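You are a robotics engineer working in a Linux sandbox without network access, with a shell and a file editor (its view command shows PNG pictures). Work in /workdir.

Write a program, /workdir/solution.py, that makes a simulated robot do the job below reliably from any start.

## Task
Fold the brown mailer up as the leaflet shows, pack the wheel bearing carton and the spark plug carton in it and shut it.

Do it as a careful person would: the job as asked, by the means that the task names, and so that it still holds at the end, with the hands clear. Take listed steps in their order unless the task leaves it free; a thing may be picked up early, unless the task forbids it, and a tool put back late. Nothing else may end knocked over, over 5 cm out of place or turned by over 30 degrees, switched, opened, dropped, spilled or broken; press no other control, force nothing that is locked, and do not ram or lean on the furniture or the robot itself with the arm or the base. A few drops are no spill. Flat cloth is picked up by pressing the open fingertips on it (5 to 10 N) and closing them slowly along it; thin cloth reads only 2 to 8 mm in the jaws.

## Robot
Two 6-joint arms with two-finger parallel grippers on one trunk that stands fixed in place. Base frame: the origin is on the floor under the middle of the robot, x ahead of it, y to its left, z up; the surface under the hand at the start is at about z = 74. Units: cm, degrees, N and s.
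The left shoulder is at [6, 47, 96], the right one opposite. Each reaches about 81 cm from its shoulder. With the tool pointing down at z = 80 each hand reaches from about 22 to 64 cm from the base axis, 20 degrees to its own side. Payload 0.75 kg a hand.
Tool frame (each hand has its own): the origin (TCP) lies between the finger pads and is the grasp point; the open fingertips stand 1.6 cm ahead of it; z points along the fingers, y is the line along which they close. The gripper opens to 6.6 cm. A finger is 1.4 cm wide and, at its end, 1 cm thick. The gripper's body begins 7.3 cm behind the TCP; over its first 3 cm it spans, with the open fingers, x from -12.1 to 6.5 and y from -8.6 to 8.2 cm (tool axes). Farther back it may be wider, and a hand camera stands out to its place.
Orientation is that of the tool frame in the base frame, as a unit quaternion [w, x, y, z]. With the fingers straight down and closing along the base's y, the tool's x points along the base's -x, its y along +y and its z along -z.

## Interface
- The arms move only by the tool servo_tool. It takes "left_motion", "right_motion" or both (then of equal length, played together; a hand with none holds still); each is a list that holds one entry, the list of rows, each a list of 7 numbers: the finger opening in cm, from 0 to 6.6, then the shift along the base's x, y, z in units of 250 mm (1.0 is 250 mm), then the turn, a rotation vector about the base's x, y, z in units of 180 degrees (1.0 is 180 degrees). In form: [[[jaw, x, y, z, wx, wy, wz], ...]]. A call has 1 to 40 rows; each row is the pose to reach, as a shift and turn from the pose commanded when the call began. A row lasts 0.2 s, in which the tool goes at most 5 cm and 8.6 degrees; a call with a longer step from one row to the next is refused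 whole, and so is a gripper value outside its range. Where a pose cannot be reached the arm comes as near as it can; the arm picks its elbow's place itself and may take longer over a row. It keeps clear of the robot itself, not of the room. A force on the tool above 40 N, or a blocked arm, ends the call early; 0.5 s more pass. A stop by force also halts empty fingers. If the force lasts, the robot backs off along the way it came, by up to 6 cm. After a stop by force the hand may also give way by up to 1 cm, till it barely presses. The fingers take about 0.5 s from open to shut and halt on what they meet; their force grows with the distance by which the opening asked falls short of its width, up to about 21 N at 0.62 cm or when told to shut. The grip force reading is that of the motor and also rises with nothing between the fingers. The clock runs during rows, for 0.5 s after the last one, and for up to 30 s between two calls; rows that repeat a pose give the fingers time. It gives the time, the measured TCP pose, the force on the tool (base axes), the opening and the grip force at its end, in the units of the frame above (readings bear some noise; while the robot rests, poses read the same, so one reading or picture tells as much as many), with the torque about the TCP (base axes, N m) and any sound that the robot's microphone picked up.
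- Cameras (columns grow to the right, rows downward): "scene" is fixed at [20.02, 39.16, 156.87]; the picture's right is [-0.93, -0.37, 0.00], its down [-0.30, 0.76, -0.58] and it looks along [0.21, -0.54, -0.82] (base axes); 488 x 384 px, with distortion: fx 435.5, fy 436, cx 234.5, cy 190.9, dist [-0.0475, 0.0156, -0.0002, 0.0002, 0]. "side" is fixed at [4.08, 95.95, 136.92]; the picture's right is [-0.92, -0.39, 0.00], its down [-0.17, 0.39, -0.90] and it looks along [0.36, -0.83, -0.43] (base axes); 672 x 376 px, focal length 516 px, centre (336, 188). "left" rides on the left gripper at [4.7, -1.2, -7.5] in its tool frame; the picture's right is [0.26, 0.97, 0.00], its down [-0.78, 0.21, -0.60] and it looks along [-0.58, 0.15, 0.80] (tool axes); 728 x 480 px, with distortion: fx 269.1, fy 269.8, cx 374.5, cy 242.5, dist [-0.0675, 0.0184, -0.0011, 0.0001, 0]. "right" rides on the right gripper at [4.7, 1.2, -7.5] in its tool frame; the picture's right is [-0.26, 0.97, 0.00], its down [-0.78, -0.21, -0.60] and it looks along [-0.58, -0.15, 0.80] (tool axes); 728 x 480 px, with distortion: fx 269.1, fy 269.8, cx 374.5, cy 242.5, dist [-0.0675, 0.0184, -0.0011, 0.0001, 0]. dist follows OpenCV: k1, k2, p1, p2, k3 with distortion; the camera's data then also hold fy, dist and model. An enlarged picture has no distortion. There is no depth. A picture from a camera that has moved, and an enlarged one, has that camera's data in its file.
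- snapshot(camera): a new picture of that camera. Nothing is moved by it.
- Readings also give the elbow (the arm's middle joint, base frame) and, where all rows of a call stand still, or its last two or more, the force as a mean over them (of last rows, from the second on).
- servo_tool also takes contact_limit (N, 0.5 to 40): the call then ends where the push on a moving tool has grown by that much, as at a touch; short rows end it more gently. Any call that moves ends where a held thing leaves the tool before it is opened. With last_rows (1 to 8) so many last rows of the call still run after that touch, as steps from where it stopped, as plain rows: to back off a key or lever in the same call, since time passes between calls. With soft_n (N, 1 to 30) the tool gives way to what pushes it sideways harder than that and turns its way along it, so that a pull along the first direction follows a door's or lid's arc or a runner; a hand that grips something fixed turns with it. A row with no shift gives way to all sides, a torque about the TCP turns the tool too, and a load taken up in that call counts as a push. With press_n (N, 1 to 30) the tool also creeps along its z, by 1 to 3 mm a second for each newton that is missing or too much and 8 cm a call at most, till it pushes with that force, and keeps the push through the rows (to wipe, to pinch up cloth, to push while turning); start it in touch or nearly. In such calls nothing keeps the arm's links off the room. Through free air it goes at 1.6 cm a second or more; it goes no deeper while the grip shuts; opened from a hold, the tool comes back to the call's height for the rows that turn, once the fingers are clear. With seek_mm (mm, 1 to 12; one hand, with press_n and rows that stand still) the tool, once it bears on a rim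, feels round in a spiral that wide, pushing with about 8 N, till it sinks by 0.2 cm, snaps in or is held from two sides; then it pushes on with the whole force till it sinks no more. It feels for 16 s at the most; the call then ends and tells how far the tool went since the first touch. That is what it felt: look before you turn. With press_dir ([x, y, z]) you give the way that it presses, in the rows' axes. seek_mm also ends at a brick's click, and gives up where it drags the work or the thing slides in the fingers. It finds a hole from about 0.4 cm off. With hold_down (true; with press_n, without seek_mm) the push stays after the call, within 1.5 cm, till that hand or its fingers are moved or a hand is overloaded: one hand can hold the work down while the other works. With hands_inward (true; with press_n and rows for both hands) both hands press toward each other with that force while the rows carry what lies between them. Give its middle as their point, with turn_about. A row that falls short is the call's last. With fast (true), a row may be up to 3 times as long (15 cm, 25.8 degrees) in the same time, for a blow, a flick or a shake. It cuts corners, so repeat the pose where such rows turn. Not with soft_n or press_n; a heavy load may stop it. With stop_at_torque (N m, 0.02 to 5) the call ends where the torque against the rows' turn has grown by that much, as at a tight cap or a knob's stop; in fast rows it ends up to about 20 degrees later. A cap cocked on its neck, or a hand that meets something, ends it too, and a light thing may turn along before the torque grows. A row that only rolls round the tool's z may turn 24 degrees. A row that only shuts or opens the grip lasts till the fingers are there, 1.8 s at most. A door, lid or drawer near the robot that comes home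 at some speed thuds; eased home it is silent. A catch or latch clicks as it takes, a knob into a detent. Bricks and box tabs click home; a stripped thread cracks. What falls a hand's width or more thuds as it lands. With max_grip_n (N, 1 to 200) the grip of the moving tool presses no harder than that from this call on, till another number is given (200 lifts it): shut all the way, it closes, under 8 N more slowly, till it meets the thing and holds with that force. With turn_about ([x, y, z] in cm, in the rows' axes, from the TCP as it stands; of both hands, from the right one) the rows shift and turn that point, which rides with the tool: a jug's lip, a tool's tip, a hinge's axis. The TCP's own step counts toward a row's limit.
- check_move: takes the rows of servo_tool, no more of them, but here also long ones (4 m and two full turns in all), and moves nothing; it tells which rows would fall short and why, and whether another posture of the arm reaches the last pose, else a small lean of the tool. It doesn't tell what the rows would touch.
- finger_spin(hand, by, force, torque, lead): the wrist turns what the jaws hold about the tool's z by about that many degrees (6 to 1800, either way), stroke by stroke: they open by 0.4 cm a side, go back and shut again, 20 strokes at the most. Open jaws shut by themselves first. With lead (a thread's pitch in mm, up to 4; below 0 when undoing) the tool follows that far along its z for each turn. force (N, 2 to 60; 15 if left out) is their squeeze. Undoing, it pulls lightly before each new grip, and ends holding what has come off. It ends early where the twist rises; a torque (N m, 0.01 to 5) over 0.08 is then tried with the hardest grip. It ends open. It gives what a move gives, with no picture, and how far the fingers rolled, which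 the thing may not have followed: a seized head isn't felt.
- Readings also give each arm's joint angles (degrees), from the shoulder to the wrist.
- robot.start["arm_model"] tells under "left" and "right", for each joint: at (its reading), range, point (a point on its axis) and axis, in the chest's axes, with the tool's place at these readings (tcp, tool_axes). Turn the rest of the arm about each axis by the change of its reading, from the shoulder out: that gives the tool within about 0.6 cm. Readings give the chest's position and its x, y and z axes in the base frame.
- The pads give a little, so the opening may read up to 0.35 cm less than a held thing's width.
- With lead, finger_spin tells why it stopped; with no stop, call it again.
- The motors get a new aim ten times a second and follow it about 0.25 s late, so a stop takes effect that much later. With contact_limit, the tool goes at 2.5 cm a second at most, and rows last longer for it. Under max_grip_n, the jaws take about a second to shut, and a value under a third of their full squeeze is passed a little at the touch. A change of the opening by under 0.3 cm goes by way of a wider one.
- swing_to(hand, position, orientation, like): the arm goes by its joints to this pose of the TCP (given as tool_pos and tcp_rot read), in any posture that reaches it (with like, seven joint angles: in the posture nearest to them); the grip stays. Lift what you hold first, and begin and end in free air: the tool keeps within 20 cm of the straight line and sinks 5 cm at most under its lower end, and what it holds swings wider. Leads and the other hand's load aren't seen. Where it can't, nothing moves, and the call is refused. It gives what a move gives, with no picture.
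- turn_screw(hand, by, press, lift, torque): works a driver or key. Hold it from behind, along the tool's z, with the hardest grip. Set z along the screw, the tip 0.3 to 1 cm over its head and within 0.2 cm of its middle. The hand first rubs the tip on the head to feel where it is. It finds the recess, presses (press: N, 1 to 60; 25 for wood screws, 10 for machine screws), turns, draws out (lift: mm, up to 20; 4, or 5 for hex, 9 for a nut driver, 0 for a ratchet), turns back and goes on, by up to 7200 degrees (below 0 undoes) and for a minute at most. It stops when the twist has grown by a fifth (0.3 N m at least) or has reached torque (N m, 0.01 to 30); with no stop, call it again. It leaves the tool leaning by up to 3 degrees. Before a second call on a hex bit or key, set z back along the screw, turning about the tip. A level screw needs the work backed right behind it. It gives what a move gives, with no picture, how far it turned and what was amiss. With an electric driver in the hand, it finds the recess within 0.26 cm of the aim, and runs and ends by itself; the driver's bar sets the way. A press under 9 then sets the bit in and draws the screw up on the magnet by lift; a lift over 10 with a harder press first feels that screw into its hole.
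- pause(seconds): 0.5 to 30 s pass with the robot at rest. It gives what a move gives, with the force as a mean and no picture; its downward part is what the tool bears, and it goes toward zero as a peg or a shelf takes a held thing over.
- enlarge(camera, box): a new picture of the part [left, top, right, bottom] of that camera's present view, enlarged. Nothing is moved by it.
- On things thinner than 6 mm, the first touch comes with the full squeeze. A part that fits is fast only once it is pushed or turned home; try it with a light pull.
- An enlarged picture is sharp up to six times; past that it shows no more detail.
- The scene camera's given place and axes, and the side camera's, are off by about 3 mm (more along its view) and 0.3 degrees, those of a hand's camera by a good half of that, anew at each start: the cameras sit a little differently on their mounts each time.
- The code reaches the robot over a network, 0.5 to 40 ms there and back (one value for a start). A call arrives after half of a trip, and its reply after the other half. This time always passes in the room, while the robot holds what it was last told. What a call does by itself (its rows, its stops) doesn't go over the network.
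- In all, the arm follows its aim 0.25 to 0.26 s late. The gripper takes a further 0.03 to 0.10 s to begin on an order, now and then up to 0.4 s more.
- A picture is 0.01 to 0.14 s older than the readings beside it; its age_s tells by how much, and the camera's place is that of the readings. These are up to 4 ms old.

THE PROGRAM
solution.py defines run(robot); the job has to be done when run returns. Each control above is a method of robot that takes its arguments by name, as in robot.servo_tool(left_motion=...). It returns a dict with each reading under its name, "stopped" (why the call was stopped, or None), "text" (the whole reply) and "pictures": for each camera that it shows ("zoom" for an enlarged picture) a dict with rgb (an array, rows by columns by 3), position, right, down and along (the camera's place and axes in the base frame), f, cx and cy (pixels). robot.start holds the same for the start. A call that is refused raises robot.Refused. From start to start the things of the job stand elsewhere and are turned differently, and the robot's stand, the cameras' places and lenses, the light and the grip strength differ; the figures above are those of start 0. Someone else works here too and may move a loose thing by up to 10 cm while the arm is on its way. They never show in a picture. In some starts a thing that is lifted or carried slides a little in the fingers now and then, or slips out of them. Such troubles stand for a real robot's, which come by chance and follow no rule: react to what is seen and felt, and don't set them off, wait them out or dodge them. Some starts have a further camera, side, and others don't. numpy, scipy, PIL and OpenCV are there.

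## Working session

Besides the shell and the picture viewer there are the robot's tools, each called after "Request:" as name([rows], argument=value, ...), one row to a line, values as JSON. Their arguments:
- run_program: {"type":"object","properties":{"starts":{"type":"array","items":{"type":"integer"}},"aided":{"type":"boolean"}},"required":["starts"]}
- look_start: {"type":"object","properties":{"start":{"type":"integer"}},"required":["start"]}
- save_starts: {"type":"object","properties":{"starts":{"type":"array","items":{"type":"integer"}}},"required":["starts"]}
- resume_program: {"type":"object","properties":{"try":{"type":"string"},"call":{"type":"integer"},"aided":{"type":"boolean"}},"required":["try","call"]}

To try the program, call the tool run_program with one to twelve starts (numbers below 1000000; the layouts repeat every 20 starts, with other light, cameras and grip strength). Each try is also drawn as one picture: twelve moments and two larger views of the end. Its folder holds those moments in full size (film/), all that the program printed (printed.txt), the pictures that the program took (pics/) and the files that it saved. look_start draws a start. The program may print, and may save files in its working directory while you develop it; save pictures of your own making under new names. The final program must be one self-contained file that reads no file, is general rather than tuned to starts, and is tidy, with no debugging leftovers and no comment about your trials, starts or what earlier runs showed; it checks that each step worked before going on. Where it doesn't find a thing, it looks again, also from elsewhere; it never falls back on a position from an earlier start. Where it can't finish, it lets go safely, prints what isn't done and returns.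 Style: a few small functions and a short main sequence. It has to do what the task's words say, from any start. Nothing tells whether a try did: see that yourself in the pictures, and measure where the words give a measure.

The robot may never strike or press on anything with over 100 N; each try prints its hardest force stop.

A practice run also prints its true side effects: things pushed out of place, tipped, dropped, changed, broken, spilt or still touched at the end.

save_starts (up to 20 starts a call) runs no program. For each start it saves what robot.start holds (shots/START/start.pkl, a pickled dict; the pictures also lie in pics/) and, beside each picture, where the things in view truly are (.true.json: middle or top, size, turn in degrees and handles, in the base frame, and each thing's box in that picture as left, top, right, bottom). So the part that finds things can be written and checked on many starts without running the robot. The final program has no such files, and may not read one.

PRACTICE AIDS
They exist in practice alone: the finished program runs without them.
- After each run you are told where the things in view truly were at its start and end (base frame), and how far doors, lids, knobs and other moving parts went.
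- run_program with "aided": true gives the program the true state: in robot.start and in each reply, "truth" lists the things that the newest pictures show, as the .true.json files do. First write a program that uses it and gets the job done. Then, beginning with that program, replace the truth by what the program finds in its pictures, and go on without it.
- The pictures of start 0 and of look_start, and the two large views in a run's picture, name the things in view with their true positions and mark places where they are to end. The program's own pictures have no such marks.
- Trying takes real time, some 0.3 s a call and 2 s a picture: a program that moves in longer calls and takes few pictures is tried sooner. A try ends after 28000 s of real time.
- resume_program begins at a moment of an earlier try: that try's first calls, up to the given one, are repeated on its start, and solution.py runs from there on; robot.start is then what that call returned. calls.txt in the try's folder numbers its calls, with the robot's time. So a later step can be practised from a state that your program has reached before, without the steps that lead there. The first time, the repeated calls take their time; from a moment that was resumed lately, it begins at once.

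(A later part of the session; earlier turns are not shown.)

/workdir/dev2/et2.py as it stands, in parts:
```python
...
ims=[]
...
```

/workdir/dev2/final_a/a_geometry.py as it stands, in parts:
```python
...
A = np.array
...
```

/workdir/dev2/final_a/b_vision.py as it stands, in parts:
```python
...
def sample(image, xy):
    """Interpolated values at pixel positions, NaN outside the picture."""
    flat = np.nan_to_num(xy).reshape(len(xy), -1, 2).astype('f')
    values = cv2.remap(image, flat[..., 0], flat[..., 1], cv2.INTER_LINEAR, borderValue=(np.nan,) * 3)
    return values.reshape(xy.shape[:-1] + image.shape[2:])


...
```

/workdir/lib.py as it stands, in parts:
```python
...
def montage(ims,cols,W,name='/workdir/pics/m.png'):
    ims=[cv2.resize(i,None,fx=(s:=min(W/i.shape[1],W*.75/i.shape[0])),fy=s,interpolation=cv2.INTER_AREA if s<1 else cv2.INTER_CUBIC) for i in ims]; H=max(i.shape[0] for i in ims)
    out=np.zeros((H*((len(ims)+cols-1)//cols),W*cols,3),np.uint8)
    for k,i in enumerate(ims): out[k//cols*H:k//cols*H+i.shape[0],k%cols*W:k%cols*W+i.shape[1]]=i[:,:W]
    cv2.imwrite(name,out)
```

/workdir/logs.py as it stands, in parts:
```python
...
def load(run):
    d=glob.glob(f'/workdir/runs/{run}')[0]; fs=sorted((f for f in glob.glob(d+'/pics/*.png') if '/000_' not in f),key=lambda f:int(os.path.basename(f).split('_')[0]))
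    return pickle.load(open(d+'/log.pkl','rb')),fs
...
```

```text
truly, parts that move: brown mailer left outer wall turns from 90 (shut) to 0 (open) degrees: -0 at the start, -1.3 to 90.4 on the way, 89.5 at the end; brown mailer front wall turns from 90 (shut) to 0 (open) degrees: 0 at the start, 0 to 141.9 on the way, 82.5 at the end; brown mailer back wall turns from 90 (shut) to 0 (open) degrees: -0 at the start, -0.5 to 152.8 on the way, 89.6 at the end; brown mailer left front ear turns from 90 (shut) to 0 (open) degrees: -0 at the start, -4.4 to 145.2 on the way, 89.3 at the end; brown mailer left back ear turns from 90 (shut) to 0 (open) degrees: 0 at the start, -27.6 to 143.7 on the way, 89.4 at the end; brown mailer left wall top turns from 90 (shut) to 0 (open) degrees: -0 at the start, -0 to 103.9 on the way, 90.7 at the end; brown mailer left inner wall turns from 90 (shut) to 0 (open) degrees: -0 at the start, -0 to 108.8 on the way, 88.6 at the end; brown mailer right inner wall turns from 90 (shut) to 0 (open) degrees: -0 at the start, -0.1 to 109.2 on the way, 90.3 at the end
The mailer is packed and shut.

start 83: the program ran to its end; ended at 1173 s after 617 calls; force stops 0; side effects: none; picture: runs/061_start83/film.png
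truly, at the start (base frame, cm): brown mailer middle [34.2, -1.5, 74.1], turned -103.0 degrees; wheel bearing carton middle [55.1, -18.9, 74.8], turned 70.0 degrees; brown mailer inside top [34.6, -1.6, 74.2], turned -103.0 degrees; spark plug carton middle [28.1, -27.3, 75.0], turned -139.0 degrees; brown mailer front wall middle [26.9, 0.1, 74.1], turned to 0.0 degrees (shut 90.0, open 0.0); brown mailer left front ear middle [29.3, 10.2, 74.1], turned to -0.0 degrees (shut 90.0, open 0.0); brown mailer left outer wall middle [36.7, 9.7, 74.1], turned to -0.0 degrees (shut 90.0, open 0.0); brown mailer left wall top middle [37.4, 12.8, 74.1], turned to -0.0 degrees (shut 90.0, open 0.0); brown mailer left inner wall middle [38.1, 15.9, 74.1], turned to -0.0 degrees (shut 90.0, open 0.0); brown mailer left back ear middle [43.7, 6.9, 74.1], turned to 0.0 degrees (shut 90.0, open 0.0); brown mailer back wall middle [41.6, -3.2, 74.1], turned to -0.0 degrees (shut 90.0, open 0.0); brown mailer right front ear middle [24.8, -10.0, 74.1], turned to -0.0 degrees (shut 90.0, open 0.0); brown mailer right inner wall middle [30.3, -18.9, 74.1], turned to -0.0 degrees (shut 90.0, open 0.0); brown mailer right lid wing middle [46.7, -14.5, 74.1], turned to 0.0 degrees (shut 90.0, open 0.0); brown mailer right back ear middle [39.1, -13.2, 74.1], turned to 0.0 degrees (shut 90.0, open 0.0); brown mailer right wall top middle [31.0, -15.9, 74.1], turned to -0.0 degrees (shut 90.0, open 0.0)
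truly, at the end (base frame, cm): brown mailer middle [37.5, 1.0, 74.1], turned -89.0 degrees; wheel bearing carton middle [37.0, -3.4, 75.0], turned -180.0 degrees; brown mailer inside top [37.9, 1.0, 74.2], turned -89.0 degrees; spark plug carton middle [39.6, 3.5, 75.2], turned -86.0 degrees; brown mailer left wall top middle [37.3, 9.4, 80.0], turned to 88.2 degrees (shut 90.0, open 0.0); brown mailer right wall top middle [37.6, -7.3, 80.0], turned to 86.7 degrees (shut 90.0, open 0.0); brown mailer left outer wall middle [37.3, 9.6, 77.1], turned to 89.5 degrees (shut 90.0, open 0.0); brown mailer left front ear middle [34.3, 9.3, 77.1], turned to 89.3 degrees (shut 90.0, open 0.0); brown mailer left lid wing middle [37.4, 8.7, 77.6], turned to 92.9 degrees (shut 90.0, open 0.0); brown mailer left inner wall middle [37.3, 9.1, 77.1], turned to 91.1 degrees (shut 90.0, open 0.0); brown mailer left back ear middle [39.8, 9.4, 76.8], turned to 89.4 degrees (shut 90.0, open 0.0); brown mailer right front ear middle [34.6, -7.4, 77.1], turned to 89.3 degrees (shut 90.0, open 0.0); brown mailer right outer wall middle [37.7, -7.6, 77.1], turned to 89.5 degrees (shut 90.0, open 0.0); brown mailer right lid wing middle [37.7, -6.6, 77.6], turned to 92.0 degrees (shut 90.0, open 0.0); brown mailer right inner wall middle [37.6, -7.1, 77.2], turned to 92.6 degrees (shut 90.0, open 0.0); brown mailer right back ear middle [40.2, -7.3, 76.8], turned to 89.4 degrees (shut 90.0, open 0.0)
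truly, parts that move: brown mailer front wall turns from 90 (shut) to 0 (open) degrees: 0 at the start, 0 to 141.8 on the way, 81.9 at the end; brown mailer left front ear turns from 90 (shut) to 0 (open) degrees: -0 at the start, -4.2 to 142.6 on the way, 89.3 at the end; brown mailer left outer wall turns from 90 (shut) to 0 (open) degrees: -0 at the start, -1.3 to 90.4 on the way, 89.5 at the end; brown mailer left wall top turns from 90 (shut) to 0 (open) degrees: -0 at the start, -0.2 to 102.7 on the way, 88.2 at the end; brown mailer left inner wall turns from 90 (shut) to 0 (open) degrees: -0 at the start, -0 to 107.9 on the way, 91.1 at the end; brown mailer left back ear turns from 90 (shut) to 0 (open) degrees: 0 at the start, -23.8 to 136.7 on the way, 89.4 at the end; brown mailer back wall turns from 90 (shut) to 0 (open) degrees: -0 at the start, -0.6 to 150.6 on the way, 91.3 at the end; brown mailer right front ear turns from 90 (shut) to 0 (open) degrees: -0 at the start, -4.9 to 141.6 on the way, 89.3 at the end
The mailer is packed and shut.

start 84: the program ran to its end; ended at 1435 s after 888 calls; force stops 0; side effects: none; picture: runs/061_start84/film.png
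truly, at the start (base frame, cm): brown mailer middle [40.0, 5.6, 74.1], turned 175.0 degrees; wheel bearing carton middle [29.5, -22.6, 74.8], turned -13.0 degrees; brown mailer inside top [39.9, 5.2, 74.2], turned 175.0 degrees; spark plug carton middle [45.3, -25.4, 75.0], turned -125.0 degrees; brown mailer right outer wall middle [28.5, 6.7, 74.1], turned to -0.0 degrees (shut 90.0, open 0.0); brown mailer right front ear middle [30.4, 13.9, 74.1], turned to -0.0 degrees (shut 90.0, open 0.0); brown mailer front wall middle [40.7, 13.1, 74.1], turned to 0.0 degrees (shut 90.0, open 0.0); brown mailer right wall top middle [25.3, 7.0, 74.1], turned to -0.0 degrees (shut 90.0, open 0.0); brown mailer right back ear middle [29.0, -0.8, 74.1], turned to 0.0 degrees (shut 90.0, open 0.0); brown mailer back wall middle [39.3, -1.9, 74.1], turned to -0.0 degrees (shut 90.0, open 0.0); brown mailer right inner wall middle [22.2, 7.3, 74.1], turned to -0.0 degrees (shut 90.0, open 0.0); brown mailer tuck flap middle [37.9, -16.4, 74.1], turned to -0.0 degrees (shut 90.0, open 0.0); brown mailer left front ear middle [50.9, 12.0, 74.1], turned to -0.0 degrees (shut 90.0, open 0.0); brown mailer left outer wall middle [51.5, 4.6, 74.1], turned to -0.0 degrees (shut 90.0, open 0.0); brown mailer right lid wing middle [28.7, -8.4, 74.1], turned to 0.0 degrees (shut 90.0, open 0.0); brown mailer lid middle [38.6, -9.3, 74.1], turned to -0.0 degrees (shut 90.0, open 0.0)
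truly, at the end (base frame, cm): brown mailer middle [37.2, 0.7, 74.1], turned -88.0 degrees; wheel bearing carton middle [36.4, -3.7, 75.0], turned 90.0 degrees; brown mailer inside top [37.6, 0.7, 74.2], turned -88.0 degrees; spark plug carton middle [38.9, 3.0, 75.2], turned -88.0 degrees; brown mailer left wall top middle [36.9, 9.1, 80.0], turned to 90.5 degrees (shut 90.0, open 0.0); brown mailer right wall top middle [37.5, -7.7, 80.0], turned to 93.8 degrees (shut 90.0, open 0.0); brown mailer left outer wall middle [36.9, 9.3, 77.1], turned to 89.5 degrees (shut 90.0, open 0.0); brown mailer left lid wing middle [37.0, 8.4, 77.6], turned to 92.1 degrees (shut 90.0, open 0.0); brown mailer left front ear middle [34.0, 9.0, 77.1], turned to 89.3 degrees (shut 90.0, open 0.0); brown mailer left inner wall middle [36.9, 8.8, 77.1], turned to 88.8 degrees (shut 90.0, open 0.0); brown mailer left back ear middle [39.5, 9.1, 76.8], turned to 89.4 degrees (shut 90.0, open 0.0); brown mailer right front ear middle [34.5, -7.8, 77.1], turned to 89.3 degrees (shut 90.0, open 0.0); brown mailer right outer wall middle [37.5, -7.9, 77.1], turned to 89.6 degrees (shut 90.0, open 0.0); brown mailer right lid wing middle [37.5, -7.0, 77.6], turned to 92.3 degrees (shut 90.0, open 0.0); brown mailer right inner wall middle [37.4, -7.4, 77.1], turned to 85.5 degrees (shut 90.0, open 0.0); brown mailer right back ear middle [40.0, -7.6, 76.8], turned to 89.4 degrees (shut 90.0, open 0.0)
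truly, parts that move: brown mailer right outer wall turns from 90 (shut) to 0 (open) degrees: -0 at the start, -1.6 to 90.4 on the way, 89.6 at the end; brown mailer right front ear turns from 90 (shut) to 0 (open) degrees: -0 at the start, -5.1 to 144.8 on the way, 89.3 at the end; brown mailer front wall turns from 90 (shut) to 0 (open) degrees: 0 at the start, -0.4 to 141.7 on the way, 83.2 at the end; brown mailer right wall top turns from 90 (shut) to 0 (open) degrees: -0 at the start, -0 to 103.4 on the way, 93.8 at the end; brown mailer right back ear turns from 90 (shut) to 0 (open) degrees: 0 at the start, -13.4 to 136.5 on the way, 89.4 at the end; brown mailer back wall turns from 90 (shut) to 0 (open) degrees: -0 at the start, -0.6 to 152.7 on the way, 91.1 at the end; brown mailer right inner wall turns from 90 (shut) to 0 (open) degrees: -0 at the start, -0 to 107.7 on the way, 85.5 at the end; brown mailer tuck flap turns from 90 (shut) to 0 (open) degrees: -0 at the start, -1.3 to 114.2 on the way, 87.9 at the end
set aside wheel bearing carton: stopped in row 6 (right hand): the held thing left the tool; the commanded pose is now the measured one
raise front: the right wing crease stands at 0 degrees
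The mailer is packed and shut.

start 85: the program ran to its end; ended at 1129 s after 616 calls; force stops 0; side effects: none; picture: runs/061_start85/film.png
truly, at the start (base frame, cm): brown mailer middle [37.2, 4.8, 74.1], turned -66.0 degrees; wheel bearing carton middle [26.5, -16.6, 74.8], turned -164.0 degrees; brown mailer inside top [37.6, 5.0, 74.2], turned -66.0 degrees; spark plug carton middle [43.1, -26.2, 75.0], turned 171.0 degrees; brown mailer front wall middle [30.3, 1.8, 74.1], turned to 0.0 degrees (shut 90.0, open 0.0); brown mailer left front ear middle [26.3, 11.3, 74.1], turned to -0.0 degrees (shut 90.0, open 0.0); brown mailer left outer wall middle [32.6, 15.4, 74.1], turned to -0.0 degrees (shut 90.0, open 0.0); brown mailer right front ear middle [34.6, -7.6, 74.1], turned to -0.0 degrees (shut 90.0, open 0.0); brown mailer left wall top middle [31.3, 18.3, 74.1], turned to -0.0 degrees (shut 90.0, open 0.0); brown mailer right inner wall middle [44.4, -11.5, 74.1], turned to -0.0 degrees (shut 90.0, open 0.0); brown mailer back wall middle [44.1, 7.8, 74.1], turned to -0.0 degrees (shut 90.0, open 0.0); brown mailer right outer wall middle [41.8, -5.8, 74.1], turned to -0.0 degrees (shut 90.0, open 0.0); brown mailer left inner wall middle [30.0, 21.1, 74.1], turned to -0.0 degrees (shut 90.0, open 0.0); brown mailer left back ear middle [39.8, 17.2, 74.1], turned to 0.0 degrees (shut 90.0, open 0.0); brown mailer right wall top middle [43.1, -8.7, 74.1], turned to -0.0 degrees (shut 90.0, open 0.0); brown mailer right back ear middle [48.1, -1.7, 74.1], turned to 0.0 degrees (shut 90.0, open 0.0)
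truly, at the end (base frame, cm): brown mailer middle [37.5, 1.1, 74.1], turned -88.0 degrees; wheel bearing carton middle [37.1, -3.3, 75.0], turned 0.0 degrees; brown mailer inside top [37.9, 1.1, 74.2], turned -88.0 degrees; spark plug carton middle [39.6, 3.4, 75.2], turned -87.0 degrees; brown mailer left wall top middle [37.3, 9.5, 80.0], turned to 90.1 degrees (shut 90.0, open 0.0); brown mailer right wall top middle [37.8, -7.2, 80.0], turned to 88.1 degrees (shut 90.0, open 0.0); brown mailer left outer wall middle [37.3, 9.7, 77.1], turned to 89.5 degrees (shut 90.0, open 0.0); brown mailer left front ear middle [34.3, 9.4, 77.1], turned to 89.3 degrees (shut 90.0, open 0.0); brown mailer left lid wing middle [37.4, 8.8, 77.6], turned to 92.8 degrees (shut 90.0, open 0.0); brown mailer left inner wall middle [37.3, 9.2, 77.1], turned to 89.2 degrees (shut 90.0, open 0.0); brown mailer left back ear middle [39.9, 9.6, 76.8], turned to 89.4 degrees (shut 90.0, open 0.0); brown mailer right front ear middle [34.8, -7.3, 77.1], turned to 89.3 degrees (shut 90.0, open 0.0); brown mailer right outer wall middle [37.8, -7.5, 77.1], turned to 89.5 degrees (shut 90.0, open 0.0); brown mailer right lid wing middle [37.8, -6.5, 77.6], turned to 93.5 degrees (shut 90.0, open 0.0); brown mailer right inner wall middle [37.8, -6.9, 77.1], turned to 91.2 degrees (shut 90.0, open 0.0); brown mailer right back ear middle [40.3, -7.1, 76.8], turned to 89.4 degrees (shut 90.0, open 0.0)
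truly, parts that move: brown mailer front wall turns from 90 (shut) to 0 (open) degrees: 0 at the start, 0 to 141.9 on the way, 82.4 at the end; brown mailer left front ear turns from 90 (shut) to 0 (open) degrees: -0 at the start, -4.4 to 145.6 on the way, 89.3 at the end; brown mailer left outer wall turns from 90 (shut) to 0 (open) degrees: -0 at the start, -1.4 to 90.4 on the way, 89.5 at the end; brown mailer right front ear turns from 90 (shut) to 0 (open) degrees: -0 at the start, -5.4 to 142.1 on the way, 89.3 at the end; brown mailer left wall top turns from 90 (shut) to 0 (open) degrees: -0 at the start, -0 to 103.2 on the way, 90.1 at the end; brown mailer right inner wall turns from 90 (shut) to 0 (open) degrees: -0 at the start, -0 to 108.5 on the way, 91.2 at the end; brown mailer back wall turns from 90 (shut) to 0 (open) degrees: -0 at the start, -0.6 to 152.3 on the way, 90.9 at the end; brown mailer right outer wall turns from 90 (shut) to 0 (open) degrees: -0 at the start, -0.5 to 90.2 on the way, 89.5 at the end
The mailer is packed and shut.

start 86: the program ran to its end; ended at 1270 s after 674 calls; force stops 0; side effects: none; picture: runs/061_start86/film.png
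truly, at the start (base frame, cm): brown mailer middle [35.7, -1.7, 74.1], turned -126.0 degrees; wheel bearing carton middle [31.5, -27.4, 74.8], turned 106.0 degrees; brown mailer inside top [36.1, -1.9, 74.2], turned -126.0 degrees; spark plug carton middle [53.8, -23.6, 75.1], turned 148.0 degrees; brown mailer front wall middle [29.6, 2.8, 74.1], turned to -0.0 degrees (shut 90.0, open 0.0); brown mailer left front ear middle [35.8, 11.0, 74.1], turned to -0.0 degrees (shut 90.0, open 0.0); brown mailer left outer wall middle [42.5, 7.7, 74.1], turned to -0.0 degrees (shut 90.0, open 0.0); brown mailer back wall middle [41.9, -6.1, 74.1], turned to -0.0 degrees (shut 90.0, open 0.0); brown mailer left wall top middle [44.4, 10.3, 74.1], turned to -0.0 degrees (shut 90.0, open 0.0); brown mailer left back ear middle [47.8, 2.4, 74.1], turned to 0.0 degrees (shut 90.0, open 0.0); brown mailer right front ear middle [23.7, -5.7, 74.1], turned to 0.0 degrees (shut 90.0, open 0.0); brown mailer right outer wall middle [29.0, -11.0, 74.1], turned to 0.0 degrees (shut 90.0, open 0.0); brown mailer left inner wall middle [46.2, 12.8, 74.1], turned to -0.0 degrees (shut 90.0, open 0.0); brown mailer right back ear middle [35.6, -14.3, 74.1], turned to 0.0 degrees (shut 90.0, open 0.0); brown mailer right wall top middle [27.1, -13.6, 74.1], turned to -0.0 degrees (shut 90.0, open 0.0); brown mailer lid middle [47.9, -10.4, 74.1], turned to -0.0 degrees (shut 90.0, open 0.0)
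truly, at the end (base frame, cm): brown mailer middle [37.2, 1.5, 74.1], turned -87.0 degrees; spark plug carton middle [38.7, 4.0, 75.2], turned -85.0 degrees; brown mailer left wall top middle [36.8, 9.9, 80.0], turned to 88.1 degrees (shut 90.0, open 0.0); brown mailer right wall top middle [37.6, -6.9, 80.0], turned to 86.9 degrees (shut 90.0, open 0.0); brown mailer left outer wall middle [36.8, 10.1, 77.1], turned to 89.5 degrees (shut 90.0, open 0.0); brown mailer left lid wing middle [37.0, 9.2, 77.6], turned to 92.1 degrees (shut 90.0, open 0.0); brown mailer left front ear middle [33.8, 9.7, 77.1], turned to 89.3 degrees (shut 90.0, open 0.0); brown mailer left inner wall middle [36.9, 9.6, 77.1], turned to 91.1 degrees (shut 90.0, open 0.0); brown mailer right front ear middle [34.6, -7.0, 77.1], turned to 89.3 degrees (shut 90.0, open 0.0); brown mailer right outer wall middle [37.6, -7.1, 77.1], turned to 89.5 degrees (shut 90.0, open 0.0); brown mailer right lid wing middle [37.7, -6.1, 77.6], turned to 92.5 degrees (shut 90.0, open 0.0); brown mailer right inner wall middle [37.6, -6.6, 77.2], turned to 92.4 degrees (shut 90.0, open 0.0); brown mailer lid middle [37.2, 1.5, 79.8], turned to 91.9 degrees (shut 90.0, open 0.0); folded work t-shirt middle [45.2, 40.5, 76.9], turned -89.0 degrees; brown mailer tuck flap middle [32.8, 1.3, 76.9], turned to 87.5 degrees (shut 90.0, open 0.0); brown mailer front wall middle [32.2, 1.3, 77.0], turned to 82.1 degrees (shut 90.0, open 0.0)
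truly, parts that move: brown mailer front wall turns from 90 (shut) to 0 (open) degrees: -0 at the start, -0 to 141.5 on the way, 82.1 at the end; brown mailer left front ear turns from 90 (shut) to 0 (open) degrees: -0 at the start, -4 to 137.3 on the way, 89.3 at the end; brown mailer left outer wall turns from 90 (shut) to 0 (open) degrees: -0 at the start, -1.1 to 90.2 on the way, 89.5 at the end; brown mailer back wall turns from 90 (shut) to 0 (open) degrees: -0 at the start, -0.4 to 152.6 on the way, 90.8 at the end; brown mailer left wall top turns from 90 (shut) to 0 (open) degrees: -0 at the start, -0.3 to 94.2 on the way, 88.1 at the end; brown mailer left back ear turns from 90 (shut) to 0 (open) degrees: 0 at the start, -27.5 to 138.4 on the way, 89.4 at the end; brown mailer right front ear turns from 90 (shut) to 0 (open) degrees: 0 at the start, -4.9 to 139.8 on the way, 89.3 at the end; brown mailer right outer wall turns from 90 (shut) to 0 (open) degrees: 0 at the start, -2.1 to 90.2 on the way, 89.5 at the end
pack spark plug carton: stopped in row 6 (right hand): the held thing left the tool; the commanded pose is now the measured one
The mailer is packed and shut.

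start 87: the program ran to its end; ended at 1154 s after 626 calls; force stops 0; side effects: none; picture: runs/061_start87/film.png
truly, at the start (base frame, cm): brown mailer middle [36.2, 5.3, 74.1], turned -59.0 degrees; wheel bearing carton middle [41.9, -13.5, 74.9], turned 121.0 degrees; brown mailer inside top [36.6, 5.5, 74.2], turned -59.0 degrees; spark plug carton middle [52.3, -23.1, 75.0], turned -100.0 degrees; brown mailer left outer wall middle [30.2, 15.1, 74.1], turned to -0.0 degrees (shut 90.0, open 0.0); brown mailer back wall middle [42.7, 9.2, 74.1], turned to -0.0 degrees (shut 90.0, open 0.0); brown mailer front wall middle [29.8, 1.4, 74.1], turned to 0.0 degrees (shut 90.0, open 0.0); brown mailer left back ear middle [37.1, 17.9, 74.1], turned to 0.0 degrees (shut 90.0, open 0.0); brown mailer right front ear middle [35.3, -7.4, 74.1], turned to 0.0 degrees (shut 90.0, open 0.0); brown mailer left front ear middle [24.6, 10.2, 74.1], turned to 0.0 degrees (shut 90.0, open 0.0); brown mailer left wall top middle [28.6, 17.9, 74.1], turned to -0.0 degrees (shut 90.0, open 0.0); brown mailer right inner wall middle [45.6, -9.9, 74.1], turned to 0.0 degrees (shut 90.0, open 0.0); brown mailer right wall top middle [43.9, -7.3, 74.1], turned to -0.0 degrees (shut 90.0, open 0.0); brown mailer left inner wall middle [26.9, 20.5, 74.1], turned to -0.0 degrees (shut 90.0, open 0.0); brown mailer right outer wall middle [42.3, -4.6, 74.1], turned to -0.0 degrees (shut 90.0, open 0.0); brown mailer lid middle [49.0, 13.1, 74.1], turned to 0.0 degrees (shut 90.0, open 0.0)
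truly, at the end (base frame, cm): brown mailer middle [37.7, 0.6, 74.1], turned -89.0 degrees; wheel bearing carton middle [37.4, -3.9, 75.0], turned -90.0 degrees; brown mailer inside top [38.1, 0.6, 74.2], turned -89.0 degrees; spark plug carton middle [39.8, 3.0, 75.2], turned -87.0 degrees; brown mailer left wall top middle [37.5, 9.0, 80.0], turned to 92.3 degrees (shut 90.0, open 0.0); brown mailer right wall top middle [37.9, -7.8, 80.0], turned to 87.3 degrees (shut 90.0, open 0.0); brown mailer left outer wall middle [37.5, 9.2, 77.1], turned to 89.5 degrees (shut 90.0, open 0.0); brown mailer left lid wing middle [37.6, 8.2, 77.6], turned to 92.7 degrees (shut 90.0, open 0.0); brown mailer left front ear middle [34.5, 8.9, 77.1], turned to 89.3 degrees (shut 90.0, open 0.0); brown mailer left inner wall middle [37.5, 8.7, 77.1], turned to 87.0 degrees (shut 90.0, open 0.0); brown mailer left back ear middle [40.1, 9.0, 76.8], turned to 89.4 degrees (shut 90.0, open 0.0); brown mailer right front ear middle [34.9, -7.8, 77.1], turned to 89.3 degrees (shut 90.0, open 0.0); brown mailer right outer wall middle [37.9, -8.0, 77.1], turned to 89.5 degrees (shut 90.0, open 0.0); brown mailer right lid wing middle [38.0, -7.1, 77.6], turned to 92.2 degrees (shut 90.0, open 0.0); brown mailer right inner wall middle [37.9, -7.5, 77.1], turned to 92.0 degrees (shut 90.0, open 0.0); brown mailer right back ear middle [40.5, -7.7, 76.8], turned to 89.4 degrees (shut 90.0, open 0.0)
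truly, parts that move: brown mailer left outer wall turns from 90 (shut) to 0 (open) degrees: -0 at the start, -1.2 to 90.4 on the way, 89.5 at the end; brown mailer back wall turns from 90 (shut) to 0 (open) degrees: -0 at the start, -0.6 to 151.9 on the way, 90.7 at the end; brown mailer front wall turns from 90 (shut) to 0 (open) degrees: 0 at the start, 0 to 141.9 on the way, 82.8 at the end; brown mailer left back ear turns from 90 (shut) to 0 (open) degrees: 0 at the start, -27.6 to 139.4 on the way, 89.4 at the end; brown mailer right front ear turns from 90 (shut) to 0 (open) degrees: 0 at the start, -5.3 to 140.1 on the way, 89.3 at the end; brown mailer left front ear turns from 90 (shut) to 0 (open) degrees: 0 at the start, -4.4 to 143.3 on the way, 89.3 at the end; brown mailer left wall top turns from 90 (shut) to 0 (open) degrees: -0 at the start, -0 to 103.5 on the way, 92.3 at the end; brown mailer right inner wall turns from 90 (shut) to 0 (open) degrees: 0 at the start, 0 to 108.6 on the way, 92 at the end
The mailer is packed and shut.

start 88: the program ran to its end; ended at 1135 s after 638 calls; force stops 0; side effects: none; picture: runs/061_start88/film.png
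truly, at the start (base frame, cm): brown mailer middle [35.2, -2.3, 74.1], turned -73.0 degrees; wheel bearing carton middle [42.4, -30.9, 74.8], turned -26.0 degrees; brown mailer inside top [35.6, -2.1, 74.2], turned -73.0 degrees; spark plug carton middle [29.7, -30.2, 75.0], turned 134.0 degrees; brown mailer left front ear middle [25.1, 5.4, 74.1], turned to -0.0 degrees (shut 90.0, open 0.0); brown mailer front wall middle [28.0, -4.5, 74.1], turned to 0.0 degrees (shut 90.0, open 0.0); brown mailer left outer wall middle [31.8, 8.8, 74.1], turned to -0.0 degrees (shut 90.0, open 0.0); brown mailer left wall top middle [30.8, 11.8, 74.1], turned to -0.0 degrees (shut 90.0, open 0.0); brown mailer right inner wall middle [40.5, -19.3, 74.1], turned to -0.0 degrees (shut 90.0, open 0.0); brown mailer left inner wall middle [29.9, 14.8, 74.1], turned to -0.0 degrees (shut 90.0, open 0.0); brown mailer left back ear middle [39.2, 9.8, 74.1], turned to 0.0 degrees (shut 90.0, open 0.0); brown mailer right wall top middle [39.6, -16.3, 74.1], turned to -0.0 degrees (shut 90.0, open 0.0); brown mailer back wall middle [42.4, 0.0, 74.1], turned to -0.0 degrees (shut 90.0, open 0.0); brown mailer right front ear middle [31.2, -14.3, 74.1], turned to -0.0 degrees (shut 90.0, open 0.0); brown mailer right outer wall middle [38.6, -13.3, 74.1], turned to -0.0 degrees (shut 90.0, open 0.0); brown mailer left lid wing middle [46.6, 11.7, 74.1], turned to 0.0 degrees (shut 90.0, open 0.0)
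truly, at the end (base frame, cm): brown mailer middle [36.5, 1.0, 74.1], turned -87.0 degrees; wheel bearing carton middle [36.2, -3.5, 75.0], turned 93.0 degrees; brown mailer inside top [36.9, 1.0, 74.2], turned -87.0 degrees; spark plug carton middle [38.3, 3.2, 75.2], turned -84.0 degrees; brown mailer left wall top middle [36.0, 9.4, 80.0], turned to 89.2 degrees (shut 90.0, open 0.0); brown mailer right wall top middle [36.9, -7.4, 80.0], turned to 94.2 degrees (shut 90.0, open 0.0); brown mailer left outer wall middle [36.0, 9.6, 77.1], turned to 89.5 degrees (shut 90.0, open 0.0); brown mailer left lid wing middle [36.1, 8.6, 77.6], turned to 92.6 degrees (shut 90.0, open 0.0); brown mailer left front ear middle [33.1, 9.2, 77.1], turned to 89.3 degrees (shut 90.0, open 0.0); brown mailer left inner wall middle [36.0, 9.1, 77.1], turned to 90.0 degrees (shut 90.0, open 0.0); brown mailer left back ear middle [38.6, 9.5, 76.8], turned to 89.4 degrees (shut 90.0, open 0.0); brown mailer right front ear middle [34.0, -7.5, 77.1], turned to 89.3 degrees (shut 90.0, open 0.0); brown mailer right outer wall middle [36.9, -7.6, 77.1], turned to 89.6 degrees (shut 90.0, open 0.0); brown mailer right lid wing middle [36.9, -6.6, 77.6], turned to 92.5 degrees (shut 90.0, open 0.0); brown mailer right inner wall middle [36.9, -7.1, 77.1], turned to 85.0 degrees (shut 90.0, open 0.0); brown mailer right back ear middle [39.5, -7.2, 76.8], turned to 89.4 degrees (shut 90.0, open 0.0)
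truly, parts that move: brown mailer left front ear turns from 90 (shut) to 0 (open) degrees: -0 at the start, -4.6 to 144.1 on the way, 89.3 at the end; brown mailer front wall turns from 90 (shut) to 0 (open) degrees: 0 at the start, 0 to 142.1 on the way, 83.3 at the end; brown mailer left outer wall turns from 90 (shut) to 0 (open) degrees: -0 at the start, -1.4 to 90.1 on the way, 89.5 at the end; brown mailer left wall top turns from 90 (shut) to 0 (open) degrees: -0 at the start, -0.6 to 93.2 on the way, 89.2 at the end; brown mailer right inner wall turns from 90 (shut) to 0 (open) degrees: -0 at the start, -0.1 to 108.1 on the way, 85 at the end; brown mailer left inner wall turns from 90 (shut) to 0 (open) degrees: -0 at the start, -0 to 108.3 on the way, 90 at the end; brown mailer left back ear turns from 90 (shut) to 0 (open) degrees: 0 at the start, -27.6 to 143.9 on the way, 89.4 at the end; brown mailer right wall top turns from 90 (shut) to 0 (open) degrees: -0 at the start, -0 to 103.7 on the way, 94.2 at the end
The mailer is packed and shut.

start 89: the program ran to its end; ended at 1166 s after 647 calls; force stops 0; side effects: none; picture: runs/061_start89/film.png
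truly, at the start (base frame, cm): brown mailer middle [32.7, 4.7, 74.1], turned -64.0 degrees; wheel bearing carton middle [53.9, -20.9, 74.8], turned -137.0 degrees; brown mailer inside top [33.0, 4.9, 74.2], turned -64.0 degrees; spark plug carton middle [30.4, -25.4, 75.0], turned 151.0 degrees; brown mailer right inner wall middle [40.5, -11.3, 74.1], turned to -0.0 degrees (shut 90.0, open 0.0); brown mailer front wall middle [25.9, 1.4, 74.1], turned to 0.0 degrees (shut 90.0, open 0.0); brown mailer left front ear middle [21.5, 10.7, 74.1], turned to -0.0 degrees (shut 90.0, open 0.0); brown mailer left outer wall middle [27.6, 15.1, 74.1], turned to -0.0 degrees (shut 90.0, open 0.0); brown mailer back wall middle [39.4, 8.1, 74.1], turned to -0.0 degrees (shut 90.0, open 0.0); brown mailer right wall top middle [39.2, -8.5, 74.1], turned to -0.0 degrees (shut 90.0, open 0.0); brown mailer right front ear middle [30.6, -7.8, 74.1], turned to -0.0 degrees (shut 90.0, open 0.0); brown mailer left wall top middle [26.2, 17.9, 74.1], turned to -0.0 degrees (shut 90.0, open 0.0); brown mailer left back ear middle [34.7, 17.2, 74.1], turned to 0.0 degrees (shut 90.0, open 0.0); brown mailer right outer wall middle [37.8, -5.6, 74.1], turned to -0.0 degrees (shut 90.0, open 0.0); brown mailer left inner wall middle [24.8, 20.7, 74.1], turned to -0.0 degrees (shut 90.0, open 0.0); brown mailer right back ear middle [43.8, -1.3, 74.1], turned to 0.0 degrees (shut 90.0, open 0.0)
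truly, at the end (base frame, cm): brown mailer middle [36.3, 1.0, 74.1], turned -88.0 degrees; wheel bearing carton middle [35.9, -3.3, 75.0], turned 2.0 degrees; brown mailer inside top [36.7, 1.0, 74.2], turned -88.0 degrees; spark plug carton middle [38.2, 3.7, 75.2], turned -81.0 degrees; brown mailer left wall top middle [36.1, 9.4, 80.0], turned to 89.7 degrees (shut 90.0, open 0.0); brown mailer right wall top middle [36.6, -7.4, 80.0], turned to 90.3 degrees (shut 90.0, open 0.0); brown mailer left outer wall middle [36.1, 9.6, 77.1], turned to 89.5 degrees (shut 90.0, open 0.0); brown mailer left lid wing middle [36.2, 8.7, 77.6], turned to 92.5 degrees (shut 90.0, open 0.0); brown mailer left front ear middle [33.1, 9.3, 77.1], turned to 89.3 degrees (shut 90.0, open 0.0); brown mailer left inner wall middle [36.1, 9.1, 77.1], turned to 89.6 degrees (shut 90.0, open 0.0); brown mailer left back ear middle [38.7, 9.4, 76.8], turned to 89.4 degrees (shut 90.0, open 0.0); brown mailer right front ear middle [33.6, -7.4, 77.1], turned to 89.3 degrees (shut 90.0, open 0.0); brown mailer right outer wall middle [36.6, -7.6, 77.1], turned to 89.5 degrees (shut 90.0, open 0.0); brown mailer right lid wing middle [36.7, -6.7, 77.6], turned to 91.5 degrees (shut 90.0, open 0.0); brown mailer right inner wall middle [36.6, -7.1, 77.1], turned to 89.0 degrees (shut 90.0, open 0.0); brown mailer right back ear middle [39.1, -7.3, 76.8], turned to 89.4 degrees (shut 90.0, open 0.0)
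truly, parts that move: brown mailer right inner wall turns from 90 (shut) to 0 (open) degrees: -0 at the start, -0 to 108.1 on the way, 89 at the end; brown mailer front wall turns from 90 (shut) to 0 (open) degrees: 0 at the start, 0 to 141.9 on the way, 82.4 at the end; brown mailer left front ear turns from 90 (shut) to 0 (open) degrees: -0 at the start, -4.4 to 144.2 on the way, 89.3 at the end; brown mailer left outer wall turns from 90 (shut) to 0 (open) degrees: -0 at the start, -1.3 to 90.3 on the way, 89.5 at the end; brown mailer back wall turns from 90 (shut) to 0 (open) degrees: -0 at the start, -0.8 to 152.7 on the way, 90.6 at the end; brown mailer right wall top turns from 90 (shut) to 0 (open) degrees: -0 at the start, -0.2 to 103.5 on the way, 90.3 at the end; brown mailer right front ear turns from 90 (shut) to 0 (open) degrees: -0 at the start, -5.3 to 143.8 on the way, 89.3 at the end; brown mailer left wall top turns from 90 (shut) to 0 (open) degrees: -0 at the start, -0 to 92.9 on the way, 89.7 at the end
The mailer is packed and shut.
```

```bash
cd /workdir; ls runs/061_start86 runs/061_start86/film; ls runs/061_start86/pics | tail -20; cat runs/061_start86/printed.txt; cat lib.py | head -60
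```

```text
runs/061_start86:
calls.txt
film
film.png
pics
printed.txt
solution.py

runs/061_start86/film:
00_0s.png
01_31s.png
02_89s.png
03_130s.png
04_187s.png
05_301s.png
06_428s.png
07_686s.png
08_817s.png
09_955s.png
10_1137s.png
11_1270s.png
703_left.json
703_left.png
704_right.json
704_right.png
709_zoom.json
709_zoom.png
710_zoom.json
710_zoom.png
711_left.json
711_left.png
712_right.json
712_right.png
729_zoom.json
729_zoom.png
730_zoom.json
730_zoom.png
731_left.json
731_left.png
732_right.json
732_right.png
pack spark plug carton: stopped in row 6 (right hand): the held thing left the tool; the commanded pose is now the measured one
The mailer is packed and shut.
import pickle,json,glob,sys,time,os
for f in sorted(glob.glob('/workdir/src/[ab]_*.py')): exec(open(f).read())
np.set_printoptions(precision=2,suppress=True,linewidth=200)
def shot(n):
    st=pickle.load(open(f'/workdir/shots/{n}/start.pkl','rb')); tr={}
    for f in glob.glob(f'/workdir/shots/{n}/pics/*.true.json'): tr.update({k['name']:k for k in json.load(open(f))['things']})
    return st,tr
def overlay(v,state=None):
    im=v.picture['rgb'][...,::-1].copy(); im[v.robot>.5]=im[v.robot>.5]//2+A([60,0,60],np.uint8)
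    if state:
        for p in v.contour(state,v.T)[2]: cv2.circle(im,tuple(np.round(p).astype(int)),1,(0,0,255),-1)
    return im
def montage(ims,cols,W,name='/workdir/pics/m.png'):
    ims=[cv2.resize(i,None,fx=(s:=min(W/i.shape[1],W*.75/i.shape[0])),fy=s,interpolation=cv2.INTER_AREA if s<1 else cv2.INTER_CUBIC) for i in ims]; H=max(i.shape[0] for i in ims)
    out=np.zeros((H*((len(ims)+cols-1)//cols),W*cols,3),np.uint8)
    for k,i in enumerate(ims): out[k//cols*H:k//cols*H+i.shape[0],k%cols*W:k%cols*W+i.shape[1]]=i[:,:W]
    cv2.imwrite(name,out)
```

View /workdir/runs/061_start86/film.png

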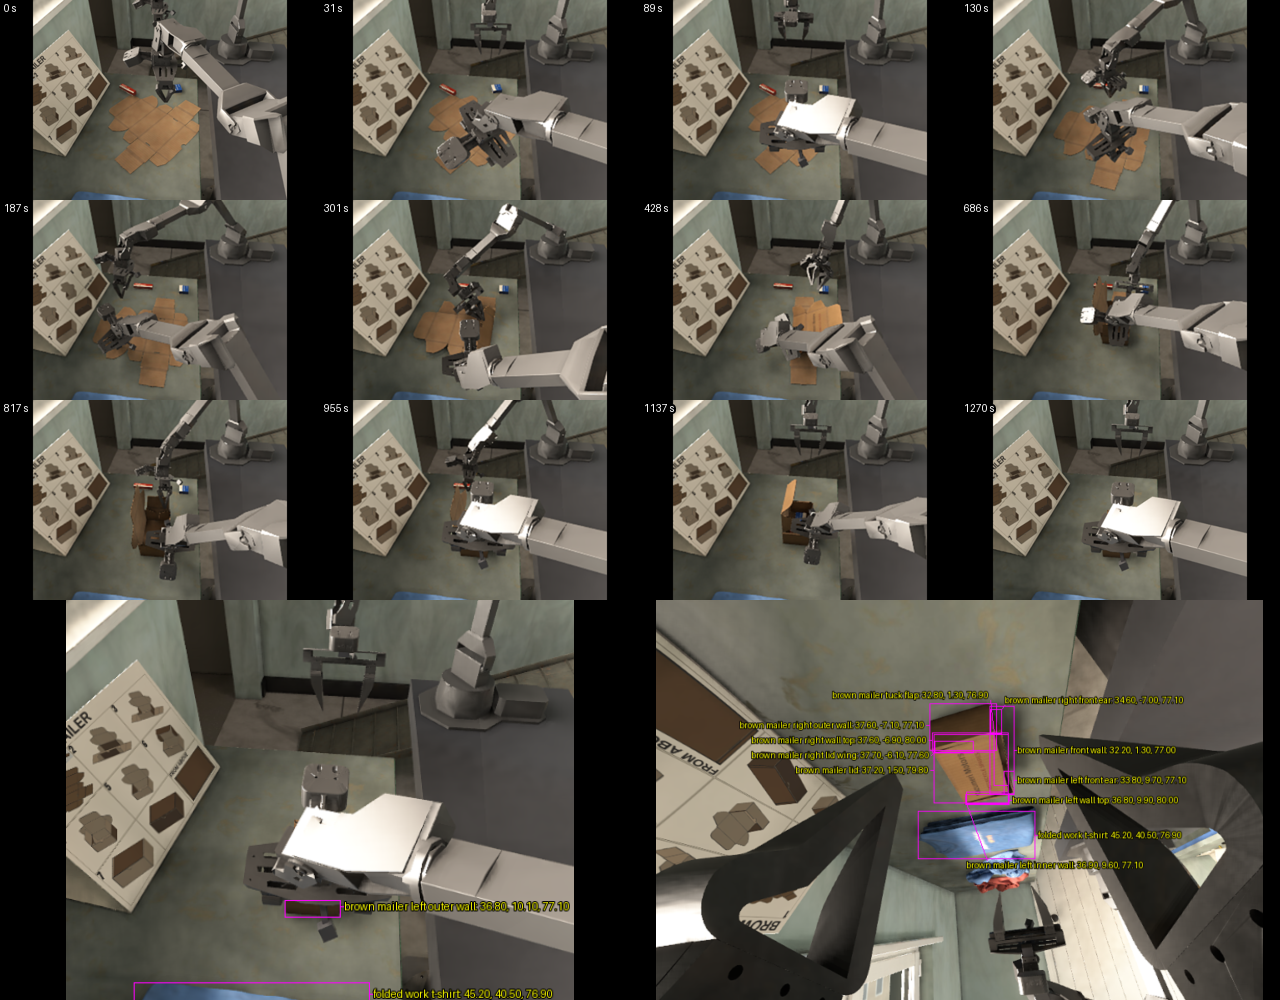

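```bash
cd /workdir; cat > ends.py <<'E'
import sys; from lib import *
pre=sys.argv[1]; ims=[]
def crop(f,pt,r):
    j=json.load(open(f[:-3]+'json')); im=cv2.imread(f)
    c=j if 'position' in j else j['camera']
    R=np.c_[c['right'],c['down'],c['along']]; d=(pt-A(c['position']))@R
    x,y=d[0]/d[2]*c['f']+c['cx'],d[1]/d[2]*c['f']+c['cy']; h=r*c['f']/d[2]
    M=A([[150/h,0,150-150/h*x],[0,150/h,112-150/h*y]])
    o=cv2.warpAffine(im,M,(300,225),flags=cv2.INTER_CUBIC)
    g=np.log(.45)/np.log(np.median(o)/255+.01); return (255*(o/255)**min(g,1)).astype(np.uint8)
for d in sorted(glob.glob(f'runs/{pre}*'),key=lambda d:int(d.split('start')[1])):
    L=sorted(glob.glob(d+'/pics/*_left.png'),key=lambda f:int(os.path.basename(f).split('_')[0])); R=sorted(glob.glob(d+'/pics/*_right.png'),key=lambda f:int(os.path.basename(f).split('_')[0]))
    for f in (L[-3],R[-3],L[-1],R[-1]):
        o=crop(f,A([37,1,78.]),12); cv2.putText(o,d.split('start')[1]+' '+os.path.basename(f)[:-4],(3,14),0,.45,(0,255,255),1); ims.append(o)
n=len(ims)//8*4
montage(ims[:n],4,300,'pics/m.png'); montage(ims[n:],4,300,'pics/m2.png')
E
cat runs/061_start86/pics/731_left.json | head -c 600; python3 ends.py 061
```

```text
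{"position": [33.82, 29.63, 102.53], "right": [0.9838, 0.1602, -0.0804], "down": [0.1499, -0.4906, 0.8584], "along": [0.098, -0.8565, -0.5067], "f": 269.1, "cx": 374.5, "cy": 242.5, "fy": 269.8, "dist": [-0.0675, 0.0184, -0.0011, 0.0001, 0], "model": "radial", "age_s": 0.125}
```

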